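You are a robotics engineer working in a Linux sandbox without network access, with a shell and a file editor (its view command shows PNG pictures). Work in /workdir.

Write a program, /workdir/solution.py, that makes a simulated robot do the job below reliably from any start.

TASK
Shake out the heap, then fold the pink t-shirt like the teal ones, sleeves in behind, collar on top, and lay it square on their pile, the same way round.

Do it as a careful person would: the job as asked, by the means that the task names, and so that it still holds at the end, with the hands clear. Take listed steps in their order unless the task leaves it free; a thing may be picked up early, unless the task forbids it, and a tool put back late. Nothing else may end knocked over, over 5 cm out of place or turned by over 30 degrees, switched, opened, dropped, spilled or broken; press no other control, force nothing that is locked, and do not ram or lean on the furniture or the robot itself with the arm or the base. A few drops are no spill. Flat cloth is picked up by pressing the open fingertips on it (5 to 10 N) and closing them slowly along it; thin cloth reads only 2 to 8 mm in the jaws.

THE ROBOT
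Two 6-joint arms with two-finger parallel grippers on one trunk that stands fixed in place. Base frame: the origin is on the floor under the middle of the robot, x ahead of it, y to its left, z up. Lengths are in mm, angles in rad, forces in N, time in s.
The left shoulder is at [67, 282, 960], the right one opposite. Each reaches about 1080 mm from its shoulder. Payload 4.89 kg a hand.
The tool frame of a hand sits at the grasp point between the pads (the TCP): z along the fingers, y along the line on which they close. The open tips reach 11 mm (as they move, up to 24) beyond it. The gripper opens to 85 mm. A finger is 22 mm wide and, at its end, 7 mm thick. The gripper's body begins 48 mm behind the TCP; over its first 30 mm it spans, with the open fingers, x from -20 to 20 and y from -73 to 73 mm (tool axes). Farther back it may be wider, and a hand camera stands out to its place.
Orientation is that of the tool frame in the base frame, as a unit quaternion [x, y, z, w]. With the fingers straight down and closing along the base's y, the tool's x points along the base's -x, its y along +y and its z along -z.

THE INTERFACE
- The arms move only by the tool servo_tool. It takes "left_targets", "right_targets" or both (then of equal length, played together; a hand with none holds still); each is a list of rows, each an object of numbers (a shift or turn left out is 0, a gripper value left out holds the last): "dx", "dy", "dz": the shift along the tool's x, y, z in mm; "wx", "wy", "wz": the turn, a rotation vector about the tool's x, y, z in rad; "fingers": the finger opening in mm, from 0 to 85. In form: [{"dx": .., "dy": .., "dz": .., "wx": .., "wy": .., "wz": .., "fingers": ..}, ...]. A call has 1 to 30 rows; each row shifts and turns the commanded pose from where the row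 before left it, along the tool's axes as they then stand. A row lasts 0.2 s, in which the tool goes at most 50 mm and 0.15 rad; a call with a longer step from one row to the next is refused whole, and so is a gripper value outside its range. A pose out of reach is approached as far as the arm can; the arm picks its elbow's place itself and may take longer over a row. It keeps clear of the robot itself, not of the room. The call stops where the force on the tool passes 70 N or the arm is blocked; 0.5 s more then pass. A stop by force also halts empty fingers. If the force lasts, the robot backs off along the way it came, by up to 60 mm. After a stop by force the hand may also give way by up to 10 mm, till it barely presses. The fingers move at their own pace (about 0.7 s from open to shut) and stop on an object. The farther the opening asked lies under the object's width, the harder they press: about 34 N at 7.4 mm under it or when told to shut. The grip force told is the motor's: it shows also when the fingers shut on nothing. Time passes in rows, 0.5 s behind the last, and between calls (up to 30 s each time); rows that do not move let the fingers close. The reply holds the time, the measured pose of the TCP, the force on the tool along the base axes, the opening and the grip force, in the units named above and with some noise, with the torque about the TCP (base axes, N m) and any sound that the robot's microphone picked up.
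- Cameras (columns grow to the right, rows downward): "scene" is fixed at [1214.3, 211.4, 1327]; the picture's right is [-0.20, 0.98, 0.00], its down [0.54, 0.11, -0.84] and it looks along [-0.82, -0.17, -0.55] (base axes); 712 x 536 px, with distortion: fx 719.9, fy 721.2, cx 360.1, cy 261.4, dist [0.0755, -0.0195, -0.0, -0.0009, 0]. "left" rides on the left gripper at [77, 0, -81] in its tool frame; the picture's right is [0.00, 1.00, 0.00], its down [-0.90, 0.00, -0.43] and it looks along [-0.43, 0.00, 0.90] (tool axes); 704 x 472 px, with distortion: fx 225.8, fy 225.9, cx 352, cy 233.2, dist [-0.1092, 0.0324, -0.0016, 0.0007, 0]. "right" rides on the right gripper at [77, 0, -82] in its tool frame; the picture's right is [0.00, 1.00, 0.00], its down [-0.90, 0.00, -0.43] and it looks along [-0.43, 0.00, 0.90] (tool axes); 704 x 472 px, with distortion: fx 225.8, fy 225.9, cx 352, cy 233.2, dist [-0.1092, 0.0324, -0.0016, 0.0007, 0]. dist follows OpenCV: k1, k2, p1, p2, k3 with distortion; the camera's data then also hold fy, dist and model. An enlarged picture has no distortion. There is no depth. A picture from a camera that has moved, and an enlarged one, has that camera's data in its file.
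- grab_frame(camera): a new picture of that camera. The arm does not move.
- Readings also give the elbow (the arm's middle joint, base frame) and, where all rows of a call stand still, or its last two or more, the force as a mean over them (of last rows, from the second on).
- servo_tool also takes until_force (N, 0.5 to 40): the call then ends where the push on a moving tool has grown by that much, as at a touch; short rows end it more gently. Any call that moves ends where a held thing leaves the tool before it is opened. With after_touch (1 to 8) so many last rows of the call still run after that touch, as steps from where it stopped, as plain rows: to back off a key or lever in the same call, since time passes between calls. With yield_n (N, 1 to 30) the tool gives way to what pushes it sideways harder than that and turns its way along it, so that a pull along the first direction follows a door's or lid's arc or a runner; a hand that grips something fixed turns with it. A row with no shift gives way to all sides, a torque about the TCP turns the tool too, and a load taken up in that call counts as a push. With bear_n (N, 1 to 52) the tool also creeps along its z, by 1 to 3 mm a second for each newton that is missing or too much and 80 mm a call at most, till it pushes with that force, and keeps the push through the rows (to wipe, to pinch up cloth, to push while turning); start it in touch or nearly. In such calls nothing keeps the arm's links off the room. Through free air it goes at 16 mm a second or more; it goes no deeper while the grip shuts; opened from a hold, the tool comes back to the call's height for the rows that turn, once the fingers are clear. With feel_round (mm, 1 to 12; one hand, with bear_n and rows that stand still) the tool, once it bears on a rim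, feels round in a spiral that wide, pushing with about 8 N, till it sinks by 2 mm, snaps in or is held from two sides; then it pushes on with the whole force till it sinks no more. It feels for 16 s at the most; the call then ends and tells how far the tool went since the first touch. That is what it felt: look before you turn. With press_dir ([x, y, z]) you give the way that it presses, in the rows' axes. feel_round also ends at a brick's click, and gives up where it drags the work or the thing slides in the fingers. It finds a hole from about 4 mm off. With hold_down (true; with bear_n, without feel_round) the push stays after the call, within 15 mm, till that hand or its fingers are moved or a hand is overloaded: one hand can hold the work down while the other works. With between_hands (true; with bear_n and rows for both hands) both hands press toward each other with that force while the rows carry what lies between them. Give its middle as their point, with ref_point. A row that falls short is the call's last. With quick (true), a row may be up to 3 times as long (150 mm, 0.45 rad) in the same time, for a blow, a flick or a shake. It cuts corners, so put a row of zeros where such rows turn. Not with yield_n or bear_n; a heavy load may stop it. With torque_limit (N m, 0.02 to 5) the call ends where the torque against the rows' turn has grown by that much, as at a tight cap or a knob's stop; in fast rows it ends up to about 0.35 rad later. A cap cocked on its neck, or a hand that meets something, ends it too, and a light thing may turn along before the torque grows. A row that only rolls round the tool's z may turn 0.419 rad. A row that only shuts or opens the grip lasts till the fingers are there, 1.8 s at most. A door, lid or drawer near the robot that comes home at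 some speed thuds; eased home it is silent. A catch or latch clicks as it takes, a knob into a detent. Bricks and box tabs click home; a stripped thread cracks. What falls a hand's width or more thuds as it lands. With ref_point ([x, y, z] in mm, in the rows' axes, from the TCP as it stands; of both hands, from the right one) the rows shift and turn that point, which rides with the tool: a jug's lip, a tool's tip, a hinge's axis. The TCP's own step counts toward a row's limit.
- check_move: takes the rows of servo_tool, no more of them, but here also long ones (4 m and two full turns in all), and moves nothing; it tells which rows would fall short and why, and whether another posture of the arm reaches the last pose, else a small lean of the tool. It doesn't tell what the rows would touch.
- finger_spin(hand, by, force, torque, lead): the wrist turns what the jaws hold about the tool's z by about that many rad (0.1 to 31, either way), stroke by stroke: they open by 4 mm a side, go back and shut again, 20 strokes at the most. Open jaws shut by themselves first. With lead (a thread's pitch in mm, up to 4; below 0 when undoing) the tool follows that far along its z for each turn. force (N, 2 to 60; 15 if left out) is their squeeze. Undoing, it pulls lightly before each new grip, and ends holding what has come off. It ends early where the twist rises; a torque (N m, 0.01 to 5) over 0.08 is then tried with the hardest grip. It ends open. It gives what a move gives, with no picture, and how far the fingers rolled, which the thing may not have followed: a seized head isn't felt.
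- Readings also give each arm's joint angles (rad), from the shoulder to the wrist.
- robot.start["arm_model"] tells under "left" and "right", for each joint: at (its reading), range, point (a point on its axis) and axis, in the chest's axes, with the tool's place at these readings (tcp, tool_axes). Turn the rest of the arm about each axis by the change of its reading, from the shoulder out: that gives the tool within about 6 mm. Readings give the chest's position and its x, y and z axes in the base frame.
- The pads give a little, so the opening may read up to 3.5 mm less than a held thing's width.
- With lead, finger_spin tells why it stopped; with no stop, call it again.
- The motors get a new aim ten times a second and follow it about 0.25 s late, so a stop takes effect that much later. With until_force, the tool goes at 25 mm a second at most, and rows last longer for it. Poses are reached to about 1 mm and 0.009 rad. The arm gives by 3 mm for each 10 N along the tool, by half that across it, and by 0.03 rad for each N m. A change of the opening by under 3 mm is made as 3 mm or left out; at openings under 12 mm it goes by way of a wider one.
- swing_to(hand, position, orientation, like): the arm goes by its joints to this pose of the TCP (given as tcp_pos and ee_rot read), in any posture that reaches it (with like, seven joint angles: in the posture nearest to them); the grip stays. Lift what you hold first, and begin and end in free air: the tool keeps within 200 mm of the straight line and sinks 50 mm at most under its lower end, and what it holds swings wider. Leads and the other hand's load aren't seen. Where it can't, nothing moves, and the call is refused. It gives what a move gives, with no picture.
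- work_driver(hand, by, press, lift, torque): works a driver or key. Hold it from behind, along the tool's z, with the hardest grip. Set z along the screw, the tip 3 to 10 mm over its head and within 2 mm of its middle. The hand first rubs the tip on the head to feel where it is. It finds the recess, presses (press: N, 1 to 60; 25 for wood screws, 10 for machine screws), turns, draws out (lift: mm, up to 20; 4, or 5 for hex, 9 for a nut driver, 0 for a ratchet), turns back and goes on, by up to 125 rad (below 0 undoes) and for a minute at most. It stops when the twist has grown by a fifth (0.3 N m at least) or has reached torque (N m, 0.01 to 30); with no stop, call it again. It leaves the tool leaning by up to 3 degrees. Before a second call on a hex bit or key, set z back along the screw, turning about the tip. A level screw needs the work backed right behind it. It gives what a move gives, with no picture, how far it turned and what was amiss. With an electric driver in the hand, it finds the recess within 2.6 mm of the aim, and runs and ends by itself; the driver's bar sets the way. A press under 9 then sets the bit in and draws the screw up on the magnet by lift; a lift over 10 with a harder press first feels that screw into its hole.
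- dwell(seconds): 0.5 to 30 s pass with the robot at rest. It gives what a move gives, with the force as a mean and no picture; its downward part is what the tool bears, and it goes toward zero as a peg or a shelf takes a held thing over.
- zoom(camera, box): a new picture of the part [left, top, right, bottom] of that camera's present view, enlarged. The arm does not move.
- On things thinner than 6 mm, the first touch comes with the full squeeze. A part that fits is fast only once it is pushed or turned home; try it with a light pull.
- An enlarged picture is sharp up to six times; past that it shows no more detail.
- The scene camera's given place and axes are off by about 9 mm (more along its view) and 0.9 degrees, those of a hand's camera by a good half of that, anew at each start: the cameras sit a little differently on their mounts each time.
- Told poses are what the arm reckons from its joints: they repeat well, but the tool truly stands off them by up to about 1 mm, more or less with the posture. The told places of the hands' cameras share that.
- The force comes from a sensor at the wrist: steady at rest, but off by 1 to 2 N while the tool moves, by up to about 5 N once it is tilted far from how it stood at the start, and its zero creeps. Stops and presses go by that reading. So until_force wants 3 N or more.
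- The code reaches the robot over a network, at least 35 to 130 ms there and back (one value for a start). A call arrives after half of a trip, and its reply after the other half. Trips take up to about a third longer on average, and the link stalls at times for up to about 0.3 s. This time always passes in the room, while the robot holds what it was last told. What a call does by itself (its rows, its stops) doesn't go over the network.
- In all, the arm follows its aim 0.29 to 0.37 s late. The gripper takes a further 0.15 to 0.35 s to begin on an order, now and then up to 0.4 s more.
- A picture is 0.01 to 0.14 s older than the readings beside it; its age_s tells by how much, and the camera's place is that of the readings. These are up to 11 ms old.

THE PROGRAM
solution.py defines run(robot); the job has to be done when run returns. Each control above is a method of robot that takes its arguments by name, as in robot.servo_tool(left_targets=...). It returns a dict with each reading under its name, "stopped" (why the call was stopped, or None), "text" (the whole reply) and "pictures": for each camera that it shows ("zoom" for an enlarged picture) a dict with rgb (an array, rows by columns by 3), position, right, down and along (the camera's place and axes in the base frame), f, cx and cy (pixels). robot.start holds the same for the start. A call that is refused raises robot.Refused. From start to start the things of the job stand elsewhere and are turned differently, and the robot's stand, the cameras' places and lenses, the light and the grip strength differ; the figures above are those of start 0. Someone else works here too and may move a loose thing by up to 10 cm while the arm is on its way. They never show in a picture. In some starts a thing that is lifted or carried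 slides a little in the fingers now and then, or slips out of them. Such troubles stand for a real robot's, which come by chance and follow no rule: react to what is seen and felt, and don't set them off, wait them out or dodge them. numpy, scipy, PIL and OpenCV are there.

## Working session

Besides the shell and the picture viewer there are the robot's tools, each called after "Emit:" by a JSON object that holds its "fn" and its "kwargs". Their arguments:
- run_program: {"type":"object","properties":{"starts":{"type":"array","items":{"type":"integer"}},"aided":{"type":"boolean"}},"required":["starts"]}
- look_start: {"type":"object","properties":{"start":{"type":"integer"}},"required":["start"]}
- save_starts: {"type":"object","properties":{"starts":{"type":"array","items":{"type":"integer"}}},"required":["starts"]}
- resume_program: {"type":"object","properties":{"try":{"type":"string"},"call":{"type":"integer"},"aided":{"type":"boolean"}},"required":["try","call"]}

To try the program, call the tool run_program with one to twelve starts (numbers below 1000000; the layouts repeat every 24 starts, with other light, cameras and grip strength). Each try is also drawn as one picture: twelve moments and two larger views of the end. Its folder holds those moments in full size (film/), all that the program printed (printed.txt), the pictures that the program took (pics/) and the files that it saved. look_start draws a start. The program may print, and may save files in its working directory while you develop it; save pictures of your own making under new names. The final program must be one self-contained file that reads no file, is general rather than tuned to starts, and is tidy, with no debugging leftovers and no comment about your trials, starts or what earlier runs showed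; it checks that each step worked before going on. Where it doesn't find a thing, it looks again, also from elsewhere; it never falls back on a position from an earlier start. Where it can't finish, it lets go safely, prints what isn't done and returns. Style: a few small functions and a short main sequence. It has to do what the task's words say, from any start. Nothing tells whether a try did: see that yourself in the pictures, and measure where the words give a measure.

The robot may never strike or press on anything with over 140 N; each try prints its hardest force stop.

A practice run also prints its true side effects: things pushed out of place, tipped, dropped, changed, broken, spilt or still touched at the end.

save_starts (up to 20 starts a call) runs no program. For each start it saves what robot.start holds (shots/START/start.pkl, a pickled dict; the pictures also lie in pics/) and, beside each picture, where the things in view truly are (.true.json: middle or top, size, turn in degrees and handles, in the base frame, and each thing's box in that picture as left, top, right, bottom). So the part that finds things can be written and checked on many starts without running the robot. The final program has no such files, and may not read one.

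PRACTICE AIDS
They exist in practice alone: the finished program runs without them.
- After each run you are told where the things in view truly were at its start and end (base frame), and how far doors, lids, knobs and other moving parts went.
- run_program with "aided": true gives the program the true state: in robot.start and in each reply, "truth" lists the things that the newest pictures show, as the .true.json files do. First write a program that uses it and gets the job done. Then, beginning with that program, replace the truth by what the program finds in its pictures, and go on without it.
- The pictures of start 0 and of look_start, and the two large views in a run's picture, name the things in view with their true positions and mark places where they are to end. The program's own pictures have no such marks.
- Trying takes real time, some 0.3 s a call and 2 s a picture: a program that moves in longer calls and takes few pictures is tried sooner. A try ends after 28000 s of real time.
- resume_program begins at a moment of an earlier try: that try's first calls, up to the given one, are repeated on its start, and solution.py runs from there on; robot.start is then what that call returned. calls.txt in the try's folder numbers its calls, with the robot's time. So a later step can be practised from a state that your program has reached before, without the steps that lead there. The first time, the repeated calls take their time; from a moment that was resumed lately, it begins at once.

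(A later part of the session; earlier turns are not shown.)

Emit:
{"fn": "run_program", "kwargs": {"starts": [1032,1035,1040,1043,1050,1054,1059,1064,1067,1074,1078,1083]}}

```text
start 1032: the program ran to its end; ended at 189 s after 121 calls; force stops 0; side effects: none; picture: runs/017_start1032/film.png
truly, at the start (base frame, mm): pink t-shirt middle [718.0, 7.0, 773.0], its own corners (two of the hem, then the upper outer ends) [[632.0, 49.0, 746.0], [686.0, -21.0, 742.0], [733.0, -98.0, 742.0], [748.0, 104.0, 741.0]], the middle of its top edge [809.0, -23.0, 755.0], 23% lying open; folded teal t-shirt middle [474.0, 314.0, 779.0], turned -138.0 degrees; folded teal t-shirt middle [474.0, 306.0, 759.0], turned -140.0 degrees; laundry board middle [475.0, 306.0, 744.0], turned -139.0 degrees
truly, at the end (base frame, mm): pink t-shirt middle [454.0, 312.0, 801.0], its own corners (two of the hem, then the upper outer ends) [[521.0, 236.0, 803.0], [480.0, 205.0, 804.0], [422.0, 293.0, 798.0], [466.0, 364.0, 803.0]], the middle of its top edge [506.0, 244.0, 805.0], 28% lying open; folded teal t-shirt middle [474.0, 314.0, 779.0], turned -138.0 degrees; folded teal t-shirt middle [474.0, 306.0, 759.0], turned -140.0 degrees; laundry board middle [475.0, 306.0, 744.0], turned -139.0 degrees

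start 1035: the program ran to its end; ended at 190 s after 122 calls; force stops 0; side effects: none; picture: runs/017_start1035/film.png
truly, at the start (base frame, mm): pink t-shirt middle [614.0, 495.0, 773.0], its own corners (two of the hem, then the upper outer ends) [[521.0, 521.0, 746.0], [588.0, 462.0, 742.0], [648.0, 394.0, 742.0], [626.0, 596.0, 741.0]], the middle of its top edge [709.0, 482.0, 755.0], 23% lying open; folded teal t-shirt middle [300.0, 770.0, 779.0], turned -132.0 degrees; folded teal t-shirt middle [301.0, 762.0, 759.0], turned -135.0 degrees; laundry board middle [302.0, 763.0, 744.0], turned -133.0 degrees
truly, at the end (base frame, mm): pink t-shirt middle [286.0, 772.0, 804.0], its own corners (two of the hem, then the upper outer ends) [[358.0, 718.0, 801.0], [355.0, 691.0, 803.0], [233.0, 744.0, 799.0], [276.0, 824.0, 804.0]], the middle of its top edge [354.0, 707.0, 803.0], 25% lying open; folded teal t-shirt middle [300.0, 771.0, 779.0], turned -132.0 degrees; folded teal t-shirt middle [301.0, 762.0, 759.0], turned -135.0 degrees; laundry board middle [302.0, 763.0, 744.0], turned -133.0 degrees

start 1040: the program ran to its end; ended at 450 s after 263 calls; force stops 0; side effects: none; picture: runs/017_start1040/film.png
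truly, at the start (base frame, mm): pink t-shirt middle [669.0, 421.0, 773.0], its own corners (two of the hem, then the upper outer ends) [[604.0, 491.0, 746.0], [629.0, 406.0, 742.0], [645.0, 317.0, 742.0], [732.0, 500.0, 741.0]], the middle of its top edge [743.0, 360.0, 755.0], 23% lying open; folded teal t-shirt middle [328.0, 661.0, 779.0], turned -123.0 degrees; folded teal t-shirt middle [330.0, 653.0, 759.0], turned -126.0 degrees; laundry board middle [331.0, 654.0, 744.0], turned -124.0 degrees
truly, at the end (base frame, mm): pink t-shirt middle [540.0, 455.0, 753.0], its own corners (two of the hem, then the upper outer ends) [[644.0, 354.0, 742.0], [387.0, 329.0, 763.0], [414.0, 336.0, 732.0], [720.0, 636.0, 754.0]], the middle of its top edge [579.0, 495.0, 741.0], 39% lying open; folded teal t-shirt middle [312.0, 670.0, 779.0], turned -122.0 degrees; folded teal t-shirt middle [314.0, 662.0, 759.0], turned -125.0 degrees; laundry board middle [315.0, 663.0, 744.0], turned -124.0 degrees
Not done: the shirt is not shaken out flat

start 1043: the program ran to its end; ended at 194 s after 121 calls; force stops 0; side effects: none; picture: runs/017_start1043/film.png
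truly, at the start (base frame, mm): pink t-shirt middle [454.0, 320.0, 773.0], its own corners (two of the hem, then the upper outer ends) [[426.0, 411.0, 746.0], [412.0, 324.0, 742.0], [387.0, 237.0, 742.0], [545.0, 364.0, 741.0]], the middle of its top edge [494.0, 232.0, 755.0], 23% lying open; folded teal t-shirt middle [450.0, 705.0, 779.0], turned -177.0 degrees; folded teal t-shirt middle [445.0, 698.0, 759.0], turned 180.0 degrees; laundry board middle [446.0, 698.0, 744.0], turned -179.0 degrees
truly, at the end (base frame, mm): pink t-shirt middle [441.0, 720.0, 802.0], its own corners (two of the hem, then the upper outer ends) [[457.0, 633.0, 799.0], [420.0, 628.0, 802.0], [377.0, 705.0, 805.0], [453.0, 752.0, 797.0]], the middle of its top edge [436.0, 627.0, 810.0], 28% lying open; folded teal t-shirt middle [450.0, 717.0, 779.0], turned -178.0 degrees; folded teal t-shirt middle [445.0, 699.0, 759.0], turned 180.0 degrees; laundry board middle [446.0, 698.0, 744.0], turned -179.0 degrees

start 1050: the program ran to its end; ended at 194 s after 122 calls; force stops 0; side effects: none; picture: runs/017_start1050/film.png
truly, at the start (base frame, mm): pink t-shirt middle [843.0, 124.0, 773.0], its own corners (two of the hem, then the upper outer ends) [[809.0, 214.0, 746.0], [801.0, 125.0, 742.0], [782.0, 37.0, 742.0], [931.0, 174.0, 741.0]], the middle of its top edge [888.0, 40.0, 755.0], 22% lying open; folded teal t-shirt middle [809.0, 571.0, 779.0], turned 177.0 degrees; folded teal t-shirt middle [803.0, 565.0, 759.0], turned 174.0 degrees; laundry board middle [804.0, 565.0, 744.0], turned 176.0 degrees
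truly, at the end (base frame, mm): pink t-shirt middle [793.0, 585.0, 802.0], its own corners (two of the hem, then the upper outer ends) [[790.0, 494.0, 799.0], [766.0, 502.0, 803.0], [742.0, 592.0, 798.0], [812.0, 606.0, 799.0]], the middle of its top edge [773.0, 491.0, 815.0], 27% lying open; folded teal t-shirt middle [810.0, 581.0, 779.0], turned 176.0 degrees; folded teal t-shirt middle [803.0, 565.0, 759.0], turned 174.0 degrees; laundry board middle [804.0, 565.0, 744.0], turned 176.0 degrees

start 1054: the program ran to its end; ended at 193 s after 121 calls; force stops 0; side effects: none; picture: runs/017_start1054/film.png
truly, at the start (base frame, mm): pink t-shirt middle [607.0, 192.0, 773.0], its own corners (two of the hem, then the upper outer ends) [[600.0, 287.0, 746.0], [567.0, 204.0, 742.0], [525.0, 125.0, 742.0], [706.0, 216.0, 741.0]], the middle of its top edge [628.0, 98.0, 755.0], 23% lying open; folded teal t-shirt middle [658.0, 634.0, 779.0], turned 171.0 degrees; folded teal t-shirt middle [651.0, 629.0, 759.0], turned 169.0 degrees; laundry board middle [653.0, 628.0, 744.0], turned 170.0 degrees
truly, at the end (base frame, mm): pink t-shirt middle [652.0, 644.0, 804.0], its own corners (two of the hem, then the upper outer ends) [[645.0, 543.0, 797.0], [623.0, 543.0, 804.0], [607.0, 667.0, 798.0], [672.0, 681.0, 795.0]], the middle of its top edge [626.0, 568.0, 795.0], 26% lying open; folded teal t-shirt middle [660.0, 645.0, 779.0], turned 170.0 degrees; folded teal t-shirt middle [652.0, 629.0, 759.0], turned 169.0 degrees; laundry board middle [653.0, 628.0, 744.0], turned 170.0 degrees

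start 1059: the program ran to its end; ended at 180 s after 119 calls; force stops 0; side effects: none; picture: runs/017_start1059/film.png
truly, at the start (base frame, mm): pink t-shirt middle [614.0, 495.0, 773.0], its own corners (two of the hem, then the upper outer ends) [[522.0, 520.0, 746.0], [588.0, 461.0, 742.0], [648.0, 394.0, 742.0], [626.0, 595.0, 741.0]], the middle of its top edge [709.0, 482.0, 755.0], 23% lying open
truly, at the end (base frame, mm): pink t-shirt middle [291.0, 780.0, 804.0], its own corners (two of the hem, then the upper outer ends) [[388.0, 735.0, 794.0], [340.0, 682.0, 793.0], [243.0, 743.0, 799.0], [281.0, 827.0, 807.0]], the middle of its top edge [357.0, 717.0, 796.0], 27% lying open; folded teal t-shirt middle [286.0, 785.0, 779.0], turned -132.0 degrees; folded teal t-shirt middle [302.0, 763.0, 759.0], turned -135.0 degrees; laundry board middle [302.0, 763.0, 744.0], turned -133.0 degrees

start 1064: the program ran to its end; ended at 183 s after 119 calls; force stops 0; side effects: none; picture: runs/017_start1064/film.png
truly, at the start (base frame, mm): pink t-shirt middle [669.0, 421.0, 773.0], its own corners (two of the hem, then the upper outer ends) [[604.0, 491.0, 746.0], [629.0, 406.0, 742.0], [645.0, 317.0, 742.0], [732.0, 500.0, 741.0]], the middle of its top edge [743.0, 360.0, 755.0], 23% lying open; folded teal t-shirt middle [328.0, 661.0, 779.0], turned -123.0 degrees; folded teal t-shirt middle [330.0, 653.0, 759.0], turned -126.0 degrees; laundry board middle [331.0, 654.0, 744.0], turned -124.0 degrees
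truly, at the end (base frame, mm): pink t-shirt middle [316.0, 665.0, 803.0], its own corners (two of the hem, then the upper outer ends) [[399.0, 644.0, 798.0], [382.0, 583.0, 803.0], [295.0, 637.0, 795.0], [305.0, 739.0, 802.0]], the middle of its top edge [391.0, 615.0, 795.0], 28% lying open; folded teal t-shirt middle [315.0, 671.0, 779.0], turned -124.0 degrees; folded teal t-shirt middle [331.0, 655.0, 759.0], turned -126.0 degrees; laundry board middle [331.0, 654.0, 744.0], turned -124.0 degrees

start 1067: the program ran to its end; ended at 195 s after 126 calls; force stops 0; side effects: none; picture: runs/017_start1067/film.png
truly, at the start (base frame, mm): pink t-shirt middle [454.0, 320.0, 773.0], its own corners (two of the hem, then the upper outer ends) [[426.0, 411.0, 746.0], [412.0, 324.0, 742.0], [387.0, 237.0, 742.0], [545.0, 364.0, 741.0]], the middle of its top edge [494.0, 232.0, 755.0], 23% lying open; folded teal t-shirt middle [450.0, 705.0, 779.0], turned -177.0 degrees; folded teal t-shirt middle [445.0, 698.0, 759.0], turned 180.0 degrees; laundry board middle [446.0, 698.0, 744.0], turned -179.0 degrees
truly, at the end (base frame, mm): pink t-shirt middle [444.0, 717.0, 804.0], its own corners (two of the hem, then the upper outer ends) [[452.0, 625.0, 800.0], [423.0, 615.0, 801.0], [383.0, 741.0, 805.0], [512.0, 755.0, 814.0]], the middle of its top edge [436.0, 625.0, 797.0], 26% lying open; folded teal t-shirt middle [450.0, 710.0, 779.0], turned -178.0 degrees; folded teal t-shirt middle [445.0, 699.0, 759.0], turned 180.0 degrees; laundry board middle [446.0, 698.0, 744.0], turned -179.0 degrees

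start 1074: the program ran to its end; ended at 202 s after 129 calls; force stops 0; side effects: none; picture: runs/017_start1074/film.png
truly, at the start (base frame, mm): pink t-shirt middle [843.0, 124.0, 773.0], its own corners (two of the hem, then the upper outer ends) [[809.0, 214.0, 746.0], [801.0, 125.0, 742.0], [782.0, 37.0, 742.0], [931.0, 174.0, 741.0]], the middle of its top edge [888.0, 40.0, 755.0], 22% lying open
truly, at the end (base frame, mm): pink t-shirt middle [790.0, 581.0, 804.0], its own corners (two of the hem, then the upper outer ends) [[849.0, 542.0, 804.0], [689.0, 509.0, 767.0], [774.0, 627.0, 795.0], [819.0, 616.0, 805.0]], the middle of its top edge [763.0, 498.0, 798.0], 27% lying open; folded teal t-shirt middle [809.0, 572.0, 779.0], turned 177.0 degrees; folded teal t-shirt middle [803.0, 565.0, 759.0], turned 174.0 degrees; laundry board middle [804.0, 565.0, 744.0], turned 176.0 degrees

start 1078: the program ran to its end; ended at 187 s after 121 calls; force stops 0; side effects: none; picture: runs/017_start1078/film.png
truly, at the start (base frame, mm): pink t-shirt middle [607.0, 192.0, 773.0], its own corners (two of the hem, then the upper outer ends) [[600.0, 287.0, 746.0], [567.0, 204.0, 742.0], [525.0, 125.0, 742.0], [706.0, 216.0, 741.0]], the middle of its top edge [628.0, 98.0, 755.0], 23% lying open; folded teal t-shirt middle [658.0, 634.0, 779.0], turned 171.0 degrees; folded teal t-shirt middle [651.0, 629.0, 759.0], turned 169.0 degrees; laundry board middle [653.0, 628.0, 744.0], turned 170.0 degrees
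truly, at the end (base frame, mm): pink t-shirt middle [654.0, 641.0, 803.0], its own corners (two of the hem, then the upper outer ends) [[665.0, 546.0, 799.0], [608.0, 539.0, 804.0], [611.0, 661.0, 800.0], [657.0, 670.0, 803.0]], the middle of its top edge [642.0, 551.0, 798.0], 29% lying open; folded teal t-shirt middle [658.0, 635.0, 779.0], turned 171.0 degrees; folded teal t-shirt middle [651.0, 629.0, 759.0], turned 169.0 degrees; laundry board middle [653.0, 628.0, 744.0], turned 170.0 degrees

start 1083: the program ran to its end; ended at 181 s after 117 calls; force stops 0; side effects: none; picture: runs/017_start1083/film.png
truly, at the start (base frame, mm): pink t-shirt middle [614.0, 495.0, 773.0], its own corners (two of the hem, then the upper outer ends) [[522.0, 520.0, 746.0], [588.0, 461.0, 742.0], [648.0, 394.0, 742.0], [626.0, 595.0, 741.0]], the middle of its top edge [709.0, 482.0, 755.0], 23% lying open; folded teal t-shirt middle [300.0, 770.0, 779.0], turned -132.0 degrees; folded teal t-shirt middle [301.0, 762.0, 759.0], turned -135.0 degrees; laundry board middle [302.0, 763.0, 744.0], turned -133.0 degrees
truly, at the end (base frame, mm): pink t-shirt middle [290.0, 773.0, 803.0], its own corners (two of the hem, then the upper outer ends) [[367.0, 733.0, 798.0], [358.0, 700.0, 805.0], [263.0, 714.0, 798.0], [269.0, 804.0, 794.0]], the middle of its top edge [364.0, 719.0, 799.0], 27% lying open; folded teal t-shirt middle [300.0, 770.0, 779.0], turned -132.0 degrees; folded teal t-shirt middle [301.0, 762.0, 759.0], turned -135.0 degrees; laundry board middle [302.0, 763.0, 744.0], turned -133.0 degrees
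```

```bash
cd /workdir; ls; python3 dev/score.py 017; wc -l src/*
```

```text
__pycache__
dev
pics
runs
shots
solution.py
src
src_014
src_015
src_016
start0
1032 L0  | half 192x197 fill 0.91 out  3 print 118 | placed 190x191 fill 0.91 out  5 print 126 turn -5.6 edges collar  -1 fold  -1 far  -4 near  17 
1035 L3  | half 187x188 fill 0.88 out 10 print 123 | placed 191x184 fill 0.86 out 11 print 112 turn  5.4 edges collar   2 fold  -1 far  -0 near   1 
1040 L8  cuff=400
1043 L11 | half 198x208 fill 0.87 out 12 print 120 | placed 195x200 fill 0.89 out  7 print 113 turn -1.4 edges collar -11 fold   6 far  15 near   8 cuff=400
1050 L18 | half 195x193 fill 0.89 out  4 print 106 | placed 194x184 fill 0.91 out  4 print 109 turn -3.6 edges collar  -6 fold   3 far  -7 near  16 
1054 L22 | half 192x188 fill 0.87 out  7 print 123 | placed 191x178 fill 0.89 out  5 print 105 turn  0.9 edges collar   0 fold  -8 far  -2 near  -0 cuff=400
1059 L3  | half 192x182 fill 0.94 out  3 print 121 | placed 190x177 fill 0.95 out  2 print 103 turn -1.1 edges collar  -8 fold  -0 far  -3 near   2 waist=(125, 155)
1064 L8  | half 192x197 fill 0.90 out  6 print 108 | placed 189x191 fill 0.93 out  5 print  98 turn  0.4 edges collar  -7 fold  -2 far   4 near   6 waist=(0, 0)
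1067 L11 | half 194x198 fill 0.90 out  6 print 122 | placed 203x190 fill 0.89 out  5 print 111 turn -1.9 edges collar  -5 fold   6 far   8 near   6 waist=(125, 155)
1074 L18 | half 185x185 fill 0.88 out  5 print 117 | placed 189x179 fill 0.90 out  6 print 115 turn -10.9 edges collar   1 fold  -1 far -22 near  30 waist=(125, 155) cuff=400
1078 L22 | half 199x196 fill 0.90 out 10 print 123 | placed 202x193 fill 0.92 out  3 print 118 turn  1.0 edges collar   7 fold  -2 far   8 near   3 waist=(0, 0)
1083 L3  | half 194x189 fill 0.85 out 10 print 121 | placed 194x180 fill 0.89 out  4 print 108 turn  3.1 edges collar   2 fold   1 far  -1 near  -2 waist=(0, 0)
  218 src/a_core.py
  106 src/b_plan.py
  115 src/c_see.py
  342 src/d_job.py
  372 src/e_steps.py
   63 src/z_dbg.py
 1216 total
```

```bash
cd /workdir; cat src/e_steps.py
```

```text
# ---------------------------------------------------------------- the moves of each step
# A shirt's frame has its origin in the middle of the hem and heads for the collar.

TWISTS = (0, 0.3, -0.3, 0.55, -0.55)        # turns of the jaws that let two hands work close together


def between(start, end, shares):
    return [Frame(start.origin + share * (end.origin - start.origin),
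                  start.angle + share * wrap(end.angle - start.angle)) for share in shares]


def shaking(job, lane, tips, middle):
    """Lifts the heap by two tips, which end left and right of the lane, and lays it down toward the collar's end."""
    inward = unit(middle - tips)
    held = tips + 31 * inward
    start = Frame(held.mean(0), bearing(across(held[1] - held[0])))
    frames = between(start, Frame(lane.at(20), lane.angle), (0.25, 0.5, 0.75, 1))
    halves = np.linspace(norm(held[0] - held[1]) / 2 + 15, 185, 5)[1:]
    along, aside, heights = np.array([(20, 222, 320), (65, 212, 320), (-25, 212, 310), (115, 212, 160), (270, 212, 25)]).T
    tracks = []
    for side, point, way_in in zip(SIDES, held, inward):
        places = np.vstack([point, point - 15 * way_in, *(frame.at(0, side * half) for frame, half in zip(frames, halves)),
                            lane.at(along, side * aside)])
        bearings = np.array([frame.angle for frame in frames] + [lane.angle] * 5) - side * np.pi / 2
        bearings = np.r_[[bearing(way_in)] * 2, bearings]
        tracks.append(Track(places, np.r_[0, 120, 190, 250, 300, 320, heights], bearings, crosswise=True))
    return Move(job, tracks, 45, twists=(0, 0.5, -0.5))


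def spreading(job, lane, corners):
    """Lifts the shirt by its hem until it hangs, and lays it down from the collar's end of the lane."""
    hem = Frame(corners.mean(0), bearing(across(corners[1] - corners[0])))
    frames = between(hem, Frame(lane.at(400), lane.angle), (0.3, 0.65))
    along, aside, heights = np.array([(400, 125, 440), (400, 155, 440), (465, 140, 415), (450, 140, 365),
                                      (236, 140, 188), (22, 140, 12)]).T
    tracks = []
    for side, corner in zip(SIDES, corners):
        held = on_bare_table(job, corner + np.array([19, -13 * side]) @ hem.axes, hem.axes[0], 51)
        places = np.vstack([held, *(frame.at(0, 125 * side) for frame in frames), lane.at(along, side * aside)])
        bearings = [frame.angle for frame in (hem, *frames)] + [lane.angle] * 6
        tracks.append(Track(places, np.r_[0, 170, 330, heights], bearings))
    return Move(job, tracks)


def on_bare_table(job, held, inward, lead):
    """Held points, moved inward together until the table is bare for a finger so far outside of each."""
    options = [held + depth * inward for depth in range(0, 90, 3)]
    return max(options, key=lambda option: min(np.min(job.clear(option - lead * inward)), 5))


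def turning_in(job, shirt, points, utmost=BODY + 25):
    """Folds points of the shirt's edge, given as along and aside, over the line of the pile's width.

    A fold made by one hand alone runs slantwise, so that it comes out wider and swings toward the hem.
    """
    tracks, alone = [], len(points) == 1
    for along, aside in points:
        side, along = np.sign(aside), min(along, V["cuff"]) if alone else along
        half = job.pile_half[1] + np.interp(along, [50, 250], [-10, -6]) - (11 if 60 < along < 200 else 4) * alone
        held = on_bare_table(job, shirt.at(along, side * min(abs(aside) - 22, utmost)), -side * shirt.axes[1], 44)
        end = min(2 * half - abs(shirt.of(held)[1]), half - 25)
        tracks.append(arch(held, shirt.at(along + 12 * (alone and along < 60), side * end), 12))
    return Move(job, tracks)


def drawing(job, patch, shift):
    """Draws the shirt a little way over the table by its leading edge, with both hands if they can."""
    frame = Frame(patch.middle, bearing(shift))
    along, aside = frame.of(patch.outline).T
    for shares in ([0.2, 0.8], [0.5]):
        places = aside.min() + np.array(shares) * np.ptp(aside)
        edge = frame.at([along[np.abs(aside - place) < 6].max() - 22 for place in places], places)
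        move = Move(job, [Track(held + np.outer([0, 0.3, 1], shift), np.array([0, 14, 12]), frame.angle + np.pi)
                          for held in on_bare_table(job, edge, -frame.axes[0], 44)])
        if move.possible():
            break
    return move


def halving(job, shirt, shoulders, length):
    """Folds the collar's end over onto the hem by two points of the shoulders' edge."""
    along, aside = np.transpose(shoulders)
    held = on_bare_table(job, shirt.at(along - 29, aside), -shirt.axes[0], 51)
    ends = shirt.at(length - shirt.of(held)[:, 0] - 8, aside - aside.mean() + 4 * np.array(SIDES))
    return Move(job, [arch(start, end, 24) for start, end in zip(held, ends)], thickness=3.0, twists=TWISTS)


def towing(job, packet, half_length, asides=(0,)):
    """Draws the folded shirt onto the pile by its fold, so that its tail trails in straight."""
    pile, trail, rise = job.pile, 70, job.pile_top - job.table
    start, end = packet.at(half_length - 24 - trail), pile.at(half_length - 225 - trail)
    lead = norm(end - start) / 3
    knots = np.array([start, start + lead * packet.axes[0], end - lead * pile.axes[0], end])
    t = np.linspace(0, 1, 6)[:, None]
    middles = np.hstack([(1 - t) ** 3, 3 * t * (1 - t) ** 2, 3 * t * t * (1 - t), t ** 3]) @ knots
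    headings = unit(np.hstack([(1 - t) ** 2, 2 * t * (1 - t), t * t]) @ np.diff(knots, axis=0))
    short, over, twists = (15, [14, 26, 42, 70, 70], (0,)) if len(asides) == 1 else (14, [14, 62, 100, 95, 70], TWISTS)
    ahead = np.array([short, short + 29, 85, 150, 225, 310])
    places = np.vstack([middles + trail * headings, pile.at(half_length - ahead[3::-1])])
    headings = np.vstack([headings, [pile.axes[0]] * 4])
    heights = np.r_[0, np.interp(norm(places[1:] - pile.at(half_length)), ahead, [*(rise + np.array(over)), 35])]
    tracks = [Track(places + aside * across(headings), heights, bearing(-headings)) for aside in asides]
    return Move(job, tracks, 54, thickness=4.0, twists=twists)


# ---------------------------------------------------------------- where to work

def lack(margin, scale):
    return np.square(np.minimum(margin, 0) / scale)


def strain(job, lanes, along, aside):
    """Rough cost of having the two hands on either side of lanes."""
    radii = np.array([[job.rig.arm[hand].distance(lanes.at(along, side * aside)) for hand, side in zip(HANDS, sides)]
                      for sides in (SIDES, SIDES[::-1])])
    return (lack(850 - radii, 100) + lack(990 - radii, 15) + lack(radii - 400, 70)).sum(1).min(0)


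def best_lane(job, angles, rough, exact):
    """The best lane: for each bearing the best place by a rough cost, and among these by the cost of the moves."""
    steps = np.arange(-800, 801, 10)
    origins = job.pile.at(*np.meshgrid(steps, steps))
    origins = origins[job.clear(origins) > -60]
    options = []
    for angle in angles:
        costs = rough(Frame(origins, angle))
        options.append((costs.min(), Frame(origins[costs.argmin()], angle)))
    best = np.inf, None
    for cost, lane in sorted(options, key=lambda option: option[0]):
        if cost + 1 < best[0]:
            best = min(best, (cost + 0.4 * exact(lane), lane), key=lambda option: option[0])
    return best[1]


def folding_lane(job):
    """Where to fold the shirt: on the bare table, in reach of both hands, and heading for the pile."""
    def rough(lanes):
        cost = 2 * strain(job, lanes, LENGTH - 20, 68) + strain(job, lanes, 22, 140)
        for side in SIDES:
            sleeve = lanes.at(0.75 * LENGTH, side * SLEEVE)
            cost += lack(940 - job.reach(lanes.at(0.6 * LENGTH, side * BODY)), 15)
            cost += lack(job.clear(lanes.at(0, side * BODY)) + 5, 10)
            cost += lack(job.clear(lanes.at(45, side * BODY)) - 30, 15)
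            cost += lack(job.clear(lanes.at(LENGTH - 50, side * BODY)) - 20, 15)
            cost += lack(job.clear(lanes.at(LENGTH, side * 75)) - 25, 12)
            cost += lack(job.on_table(sleeve) + 15, 12) + lack(job.off_board(sleeve) - 10, 15)
        tow = job.pile.at(-195) - lanes.at(100)
        bends = np.square(wrap(bearing(tow) - lanes.angle)) + np.square(wrap(bearing(tow) - job.pile.angle))
        return cost + 6 * bends + lack(norm(tow) - 150, 50) + norm(tow) / 1000

    def exact(lane):
        cost = spreading(job, lane, lane.at(75, np.array([140, -140]))).cost
        cost += 2 * halving(job, lane, [(LENGTH - 18, 66 * side) for side in SIDES], LENGTH).cost
        for side in SIDES:
            cost += min(turning_in(job, lane, [(35, side * BODY), (0.75 * LENGTH, side * (SLEEVE - 20))]).cost, 8)
        return cost + towing(job, Frame(lane.at(LENGTH / 4), lane.angle), LENGTH / 4).cost

    return best_lane(job, job.pile.angle + np.radians(np.arange(-70, 71, 10)), rough, exact)


def shaking_lane(job, lane, tips, middle):
    """Where to shake the shirt out and lay it down, so that it can be taken on by its hem."""
    def rough(lanes):
        cost = strain(job, lanes, 0, 215) + strain(job, lanes, 270, 215) + strain(job, lanes, 75, 140)
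        for side in SIDES:
            sleeve = lanes.at(280, side * SLEEVE)
            cost += lack(job.clear(lanes.at(30, side * 140)) - 20, 12) + lack(job.clear(lanes.at(300, side * BODY)), 15)
            cost += lack(job.on_table(sleeve) + 20, 40) + lack(job.off_board(sleeve) - 10, 15)
        return cost + wrap(lanes.angle - lane.angle) ** 2 + norm(lanes.origin - lane.origin) / 500

    def exact(first):
        return shaking(job, first, tips, middle).cost + spreading(job, lane, first.at(75, np.array([140, -140]))).cost

    return best_lane(job, lane.angle + np.radians(np.arange(-90, 91, 15)), rough, exact)


# ---------------------------------------------------------------- the steps

def alignment(values):
    """How closely values cluster."""
    return np.exp(-np.square((values[:, None] - values) / 6)).sum()


class Shape:
    """The measures of a shirt that lies lengthwise at about a given bearing."""

    def __init__(self, patch, angle):
        frames = [Frame((0, 0), angle + turn) for turn in np.radians(np.arange(-30, 30.1, 0.5))]
        frame = max(frames, key=lambda frame: alignment(frame.of(patch.outline[::3])[:, 1]))
        along, aside = frame.of(patch.outline).T
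        flanks = np.percentile(aside[np.abs(along - along.min() - 85) < 60], [25, 75])
        hem = np.median(along[(np.abs(aside - flanks.mean()) < 70) & (along < midway(along))])
        self.patch, self.frame = patch, Frame(frame.at(hem, flanks.mean()), frame.angle)
        self.along, self.aside = self.frame.of(patch.outline).T
        self.length, self.width = self.along.max(), np.ptp(flanks)
        filled = np.mean(self.frame.of(patch.points)[:, 0] < 90) * patch.area / (90 * self.width)
        self.open_hem = filled > 0.85 and abs(self.width - 2 * BODY) < 45
        shares = self.length / LENGTH, self.width / (2 * BODY), patch.area / (self.length * self.width)
        self.flat = self.open_hem and min(shares) > 0.9

    def corners(self, backward):
        """The points that stick out most to the left and right, and by a given share toward the hem."""
        return self.patch.outline[[np.argmax(side * self.aside - backward * self.along) for side in SIDES]]


def attempts(count, step, *arguments):
    """Runs a step, and again if it meets with trouble."""
    for _ in range(count - 1):
        with contextlib.suppress(Trouble):
            return step(*arguments)
    return step(*arguments)


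def farthest(job, heap):
    """The two points of a heap's edge that lie farthest apart, in reach and on the bare table; the left one first."""
    margins = np.minimum(job.clear(heap.outline), 960 - job.reach(heap.outline))
    edge = heap.outline[margins >= min(0, np.median(margins))]
    distances = norm(edge[:, None] - edge)
    tips = edge[list(np.unravel_index(distances.argmax(), distances.shape))]
    return tips[np.argsort(-job.pile.of(tips)[:, 1])]


def shake_out(job, lane, tips, middle):
    """Hangs the shirt from two tips, shakes it and lays it down. Returns the lane that it lies in."""
    first = shaking_lane(job, lane, tips, middle)
    move = shaking(job, first, tips, middle)
    move.pinch()
    move.carry(1, 6, step=45)
    move.stretch(6, 8)
    move.shake(7)
    move.carry(9, step=45)
    move.release()
    job.shirt = first.at(170)
    return first


def spread(job, lane, corners):
    move = spreading(job, lane, corners)
    move.pinch()
    move.carry(1, 4, step=45)
    move.stretch(4, 4)
    move.carry(5, step=40)
    move.release()
    job.shirt = lane.at(LENGTH / 2)
    return lane


def open_out(job, lane):
    """Shakes the shirt out and spreads it until it lies in the lane, flat and face down."""
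    lying = None
    for _ in range(8):
        patch = job.look_at_shirt()
        shape = lying and Shape(patch, lying.angle)
        away = patch.middle - lane.at(LENGTH / 2)
        with contextlib.suppress(Trouble):
            try:
                if not (shape and shape.open_hem):
                    lying = shake_out(job, lane, farthest(job, patch), patch.middle)
                elif not shape.flat or norm(away) > 40:
                    lying = spread(job, lane, shape.corners(1.5))
                elif patch.shows_print:
                    lying = shake_out(job, lane, shape.corners(0)[::-1], patch.middle)
                else:
                    return shape
            except OutOfReach:
                drawing(job, patch, -80 * unit(away + 60 * unit(patch.middle))).do()
    raise Trouble("the shirt is not shaken out flat")


def collar(shirt, patch):
    along = shirt.of(patch.outline)[:, 0]
    return midway(patch.outline[along > along.max() - 20])


def sticking_out(job, shirt, patch, side):
    """The hem's corner, the waist and the cuff on one side, as far as they are not folded in."""
    along, out = (shirt.of(patch.outline) * [1, side]).T
    parts = [(along > low) & (along < high) & (out > job.pile_half[1] + 25)
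             for low, high in (V["waist"], (25, 50), (200, np.inf))]
    return [(midway(along[part & (out > out[part].max() - 12)]), side * out[part].max())
            for part in parts if part.any()]


def bulge(shirt, patch):
    """The point of a strip that lies farthest from its middle line."""
    along, aside = shirt.of(patch.outline).T
    widest = aside[np.abs(aside).argmax()]
    return max(np.median(along[np.abs(aside - widest) < 4]), 30), widest


def side_fold(job, shirt, patch, points):
    """The next move for the points of one side: the outer two at once, or the first alone, or the shirt drawn nearer."""
    for chosen, utmost in itertools.product((points[-2:], points[:1]), (BODY + 25, BODY, BODY - 15)):
        move = turning_in(job, shirt, chosen, utmost)
        if move.possible():
            return move
    return drawing(job, patch, -60 * np.sign(points[0][1]) * shirt.axes[1])


def fold_sides(job, shape):
    """Turns both sides in, sleeves and all, until the shirt is a strip as wide as the pile."""
    shirt = shape.frame
    sides = sorted(SIDES, key=lambda side: sum(arm.distance(shirt.at(LENGTH / 2, side * BODY))
                                               for arm in job.rig.arm.values()))
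    for _ in range(9):
        before = shape.patch
        first, second = (sticking_out(job, shirt, before, side) for side in sides)
        with contextlib.suppress(Trouble):
            side_fold(job, shirt, before, first or second or [bulge(shirt, before)]).do()
        shape = Shape(job.look_at_shirt(4.0), shirt.angle)
        shift = collar(shirt, shape.patch) - collar(shirt, before)
        if norm(shift) > 35:
            shirt = Frame(shirt.origin + shift, shirt.angle)
        if np.ptp(shape.aside) < 2 * job.pile_half[1] + 20:
            return shape
    if np.ptp(shape.aside) > 2 * job.pile_half[1] + 35:
        raise Trouble("the sleeves are not folded in")
    return shape


def fold_in_half(job, strip):
    """Folds the collar over onto the hem. Returns when the print has come to the top."""
    for _ in range(3):
        chest = strip.aside[(strip.along > strip.length - 90) & (strip.along < strip.length - 45)]
        places = midway(chest) + np.array(SIDES) * (np.ptp(chest) / 2 - 22)
        shoulders = [(strip.along[np.abs(strip.aside - place) < 6].max(), place) for place in places]
        with contextlib.suppress(Trouble):
            halving(job, strip.frame, shoulders, strip.length).do()
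            job.shirt = strip.frame.at(strip.length / 4)
        patch = job.look_at_shirt(8.0)
        if patch.shows_print and np.abs(patch.box(strip.frame.angle)[1] - job.pile_half).max() < 40:
            return
        strip = Shape(patch, strip.frame.angle)
        if strip.length < 0.85 * LENGTH:
            break
    raise Trouble("the shirt is not folded to the pile's size")


def fold(job, lane):
    fold_in_half(job, fold_sides(job, open_out(job, lane)))


def lay_on_pile(job, lane):
    job.look_at_pile(job.pile.origin)
    packet, half = job.look_at_shirt(8.0).box(lane.angle)
    move = towing(job, packet, half[0], (58, -58))
    if move.cost > 20:
        move = towing(job, packet, half[0])
    move.do(V["tow"] if len(move.ways) == 1 else 38)
    job.shirt = job.pile.origin


def check_pile(job):
    shirt = job.look(job.pile.origin, "pink", job.pile_top + 10)
    local = job.pile.of(shirt.outline)
    if not shirt.shows_print or np.abs(np.abs([local.min(0), local.max(0)]) - job.pile_half).max() > 25:
        raise Trouble("the shirt does not lie square on the pile")


def run(robot):
    job = Job(robot)
    try:
        job.explore()
        lane = folding_lane(job)
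        attempts(2, fold, job, lane)
        attempts(3, lay_on_pile, job, lane)
        check_pile(job)
    except (Trouble, robot.Refused) as trouble:
        job.let_go()
        print("Not done:", trouble)
```

```bash
cd /workdir; python3 dev/looks.py 017 -t half,placed -r 1.0 -H 135 -c 6; ls runs/; ls runs/017* | head -30
```

```text
003_start4
004_start12
004_start14
004_start19
004_start4
006_start102
006_start126
006_start150
006_start174
006_start198
006_start222
006_start246
006_start270
006_start30
006_start54
006_start6
006_start78
007_start102
007_start126
007_start150
007_start174
007_start198
007_start222
007_start246
007_start270
007_start30
007_start54
007_start6
007_start78
008_start294
008_start332
008_start342
008_start379
008_start390
008_start425
008_start438
008_start475
008_start486
008_start524
008_start534
008_start569
009_start582
009_start620
009_start643
009_start652
009_start688
009_start709
009_start726
009_start764
009_start787
009_start798
009_start836
009_start845
010_start12
010_start14
010_start19
010_start4
011_start864
011_start865
011_start866
011_start867
011_start871
011_start872
011_start875
011_start879
011_start881
011_start882
011_start885
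011_start886
012_start889
012_start890
012_start891
012_start893
012_start895
012_start896
012_start897
012_start899
012_start901
012_start904
012_start906
012_start910
013_start912
013_start915
013_start916
013_start918
013_start920
013_start922
013_start923
013_start924
013_start926
013_start931
013_start932
013_start935
014_start936
014_start937
014_start939
014_start940
014_start942
014_start944
014_start946
014_start947
014_start948
014_start950
014_start954
014_start959
015_start960
015_start961
015_start962
015_start963
015_start964
015_start965
015_start968
015_start971
015_start974
015_start978
015_start982
015_start983
016_start1002
016_start1006
016_start1011
016_start1019
016_start1026
016_start1030
016_start984
016_start985
016_start986
016_start987
016_start992
016_start995
017_start1032
017_start1035
017_start1040
017_start1043
017_start1050
017_start1054
017_start1059
017_start1064
017_start1067
017_start1074
017_start1078
017_start1083
runs/017_start1032:
calls.txt
film
film.png
log.txt
p002_wide.pkl
p003_wide.pkl
p005_zoom.pkl
p007_zoom.pkl
p017_zoom.pkl
p018_wide.pkl
p020_zoom.pkl
p022_zoom.pkl
p024_zoom.pkl
p025_wide.pkl
p027_zoom.pkl
p042_zoom.pkl
p056_zoom.pkl
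p068_zoom.pkl
p080_zoom.pkl
p092_zoom.pkl
p104_zoom.pkl
p107_zoom.pkl
p109_zoom.pkl
p121_zoom.pkl
pics
printed.txt
solution.py

runs/017_start1035:
```

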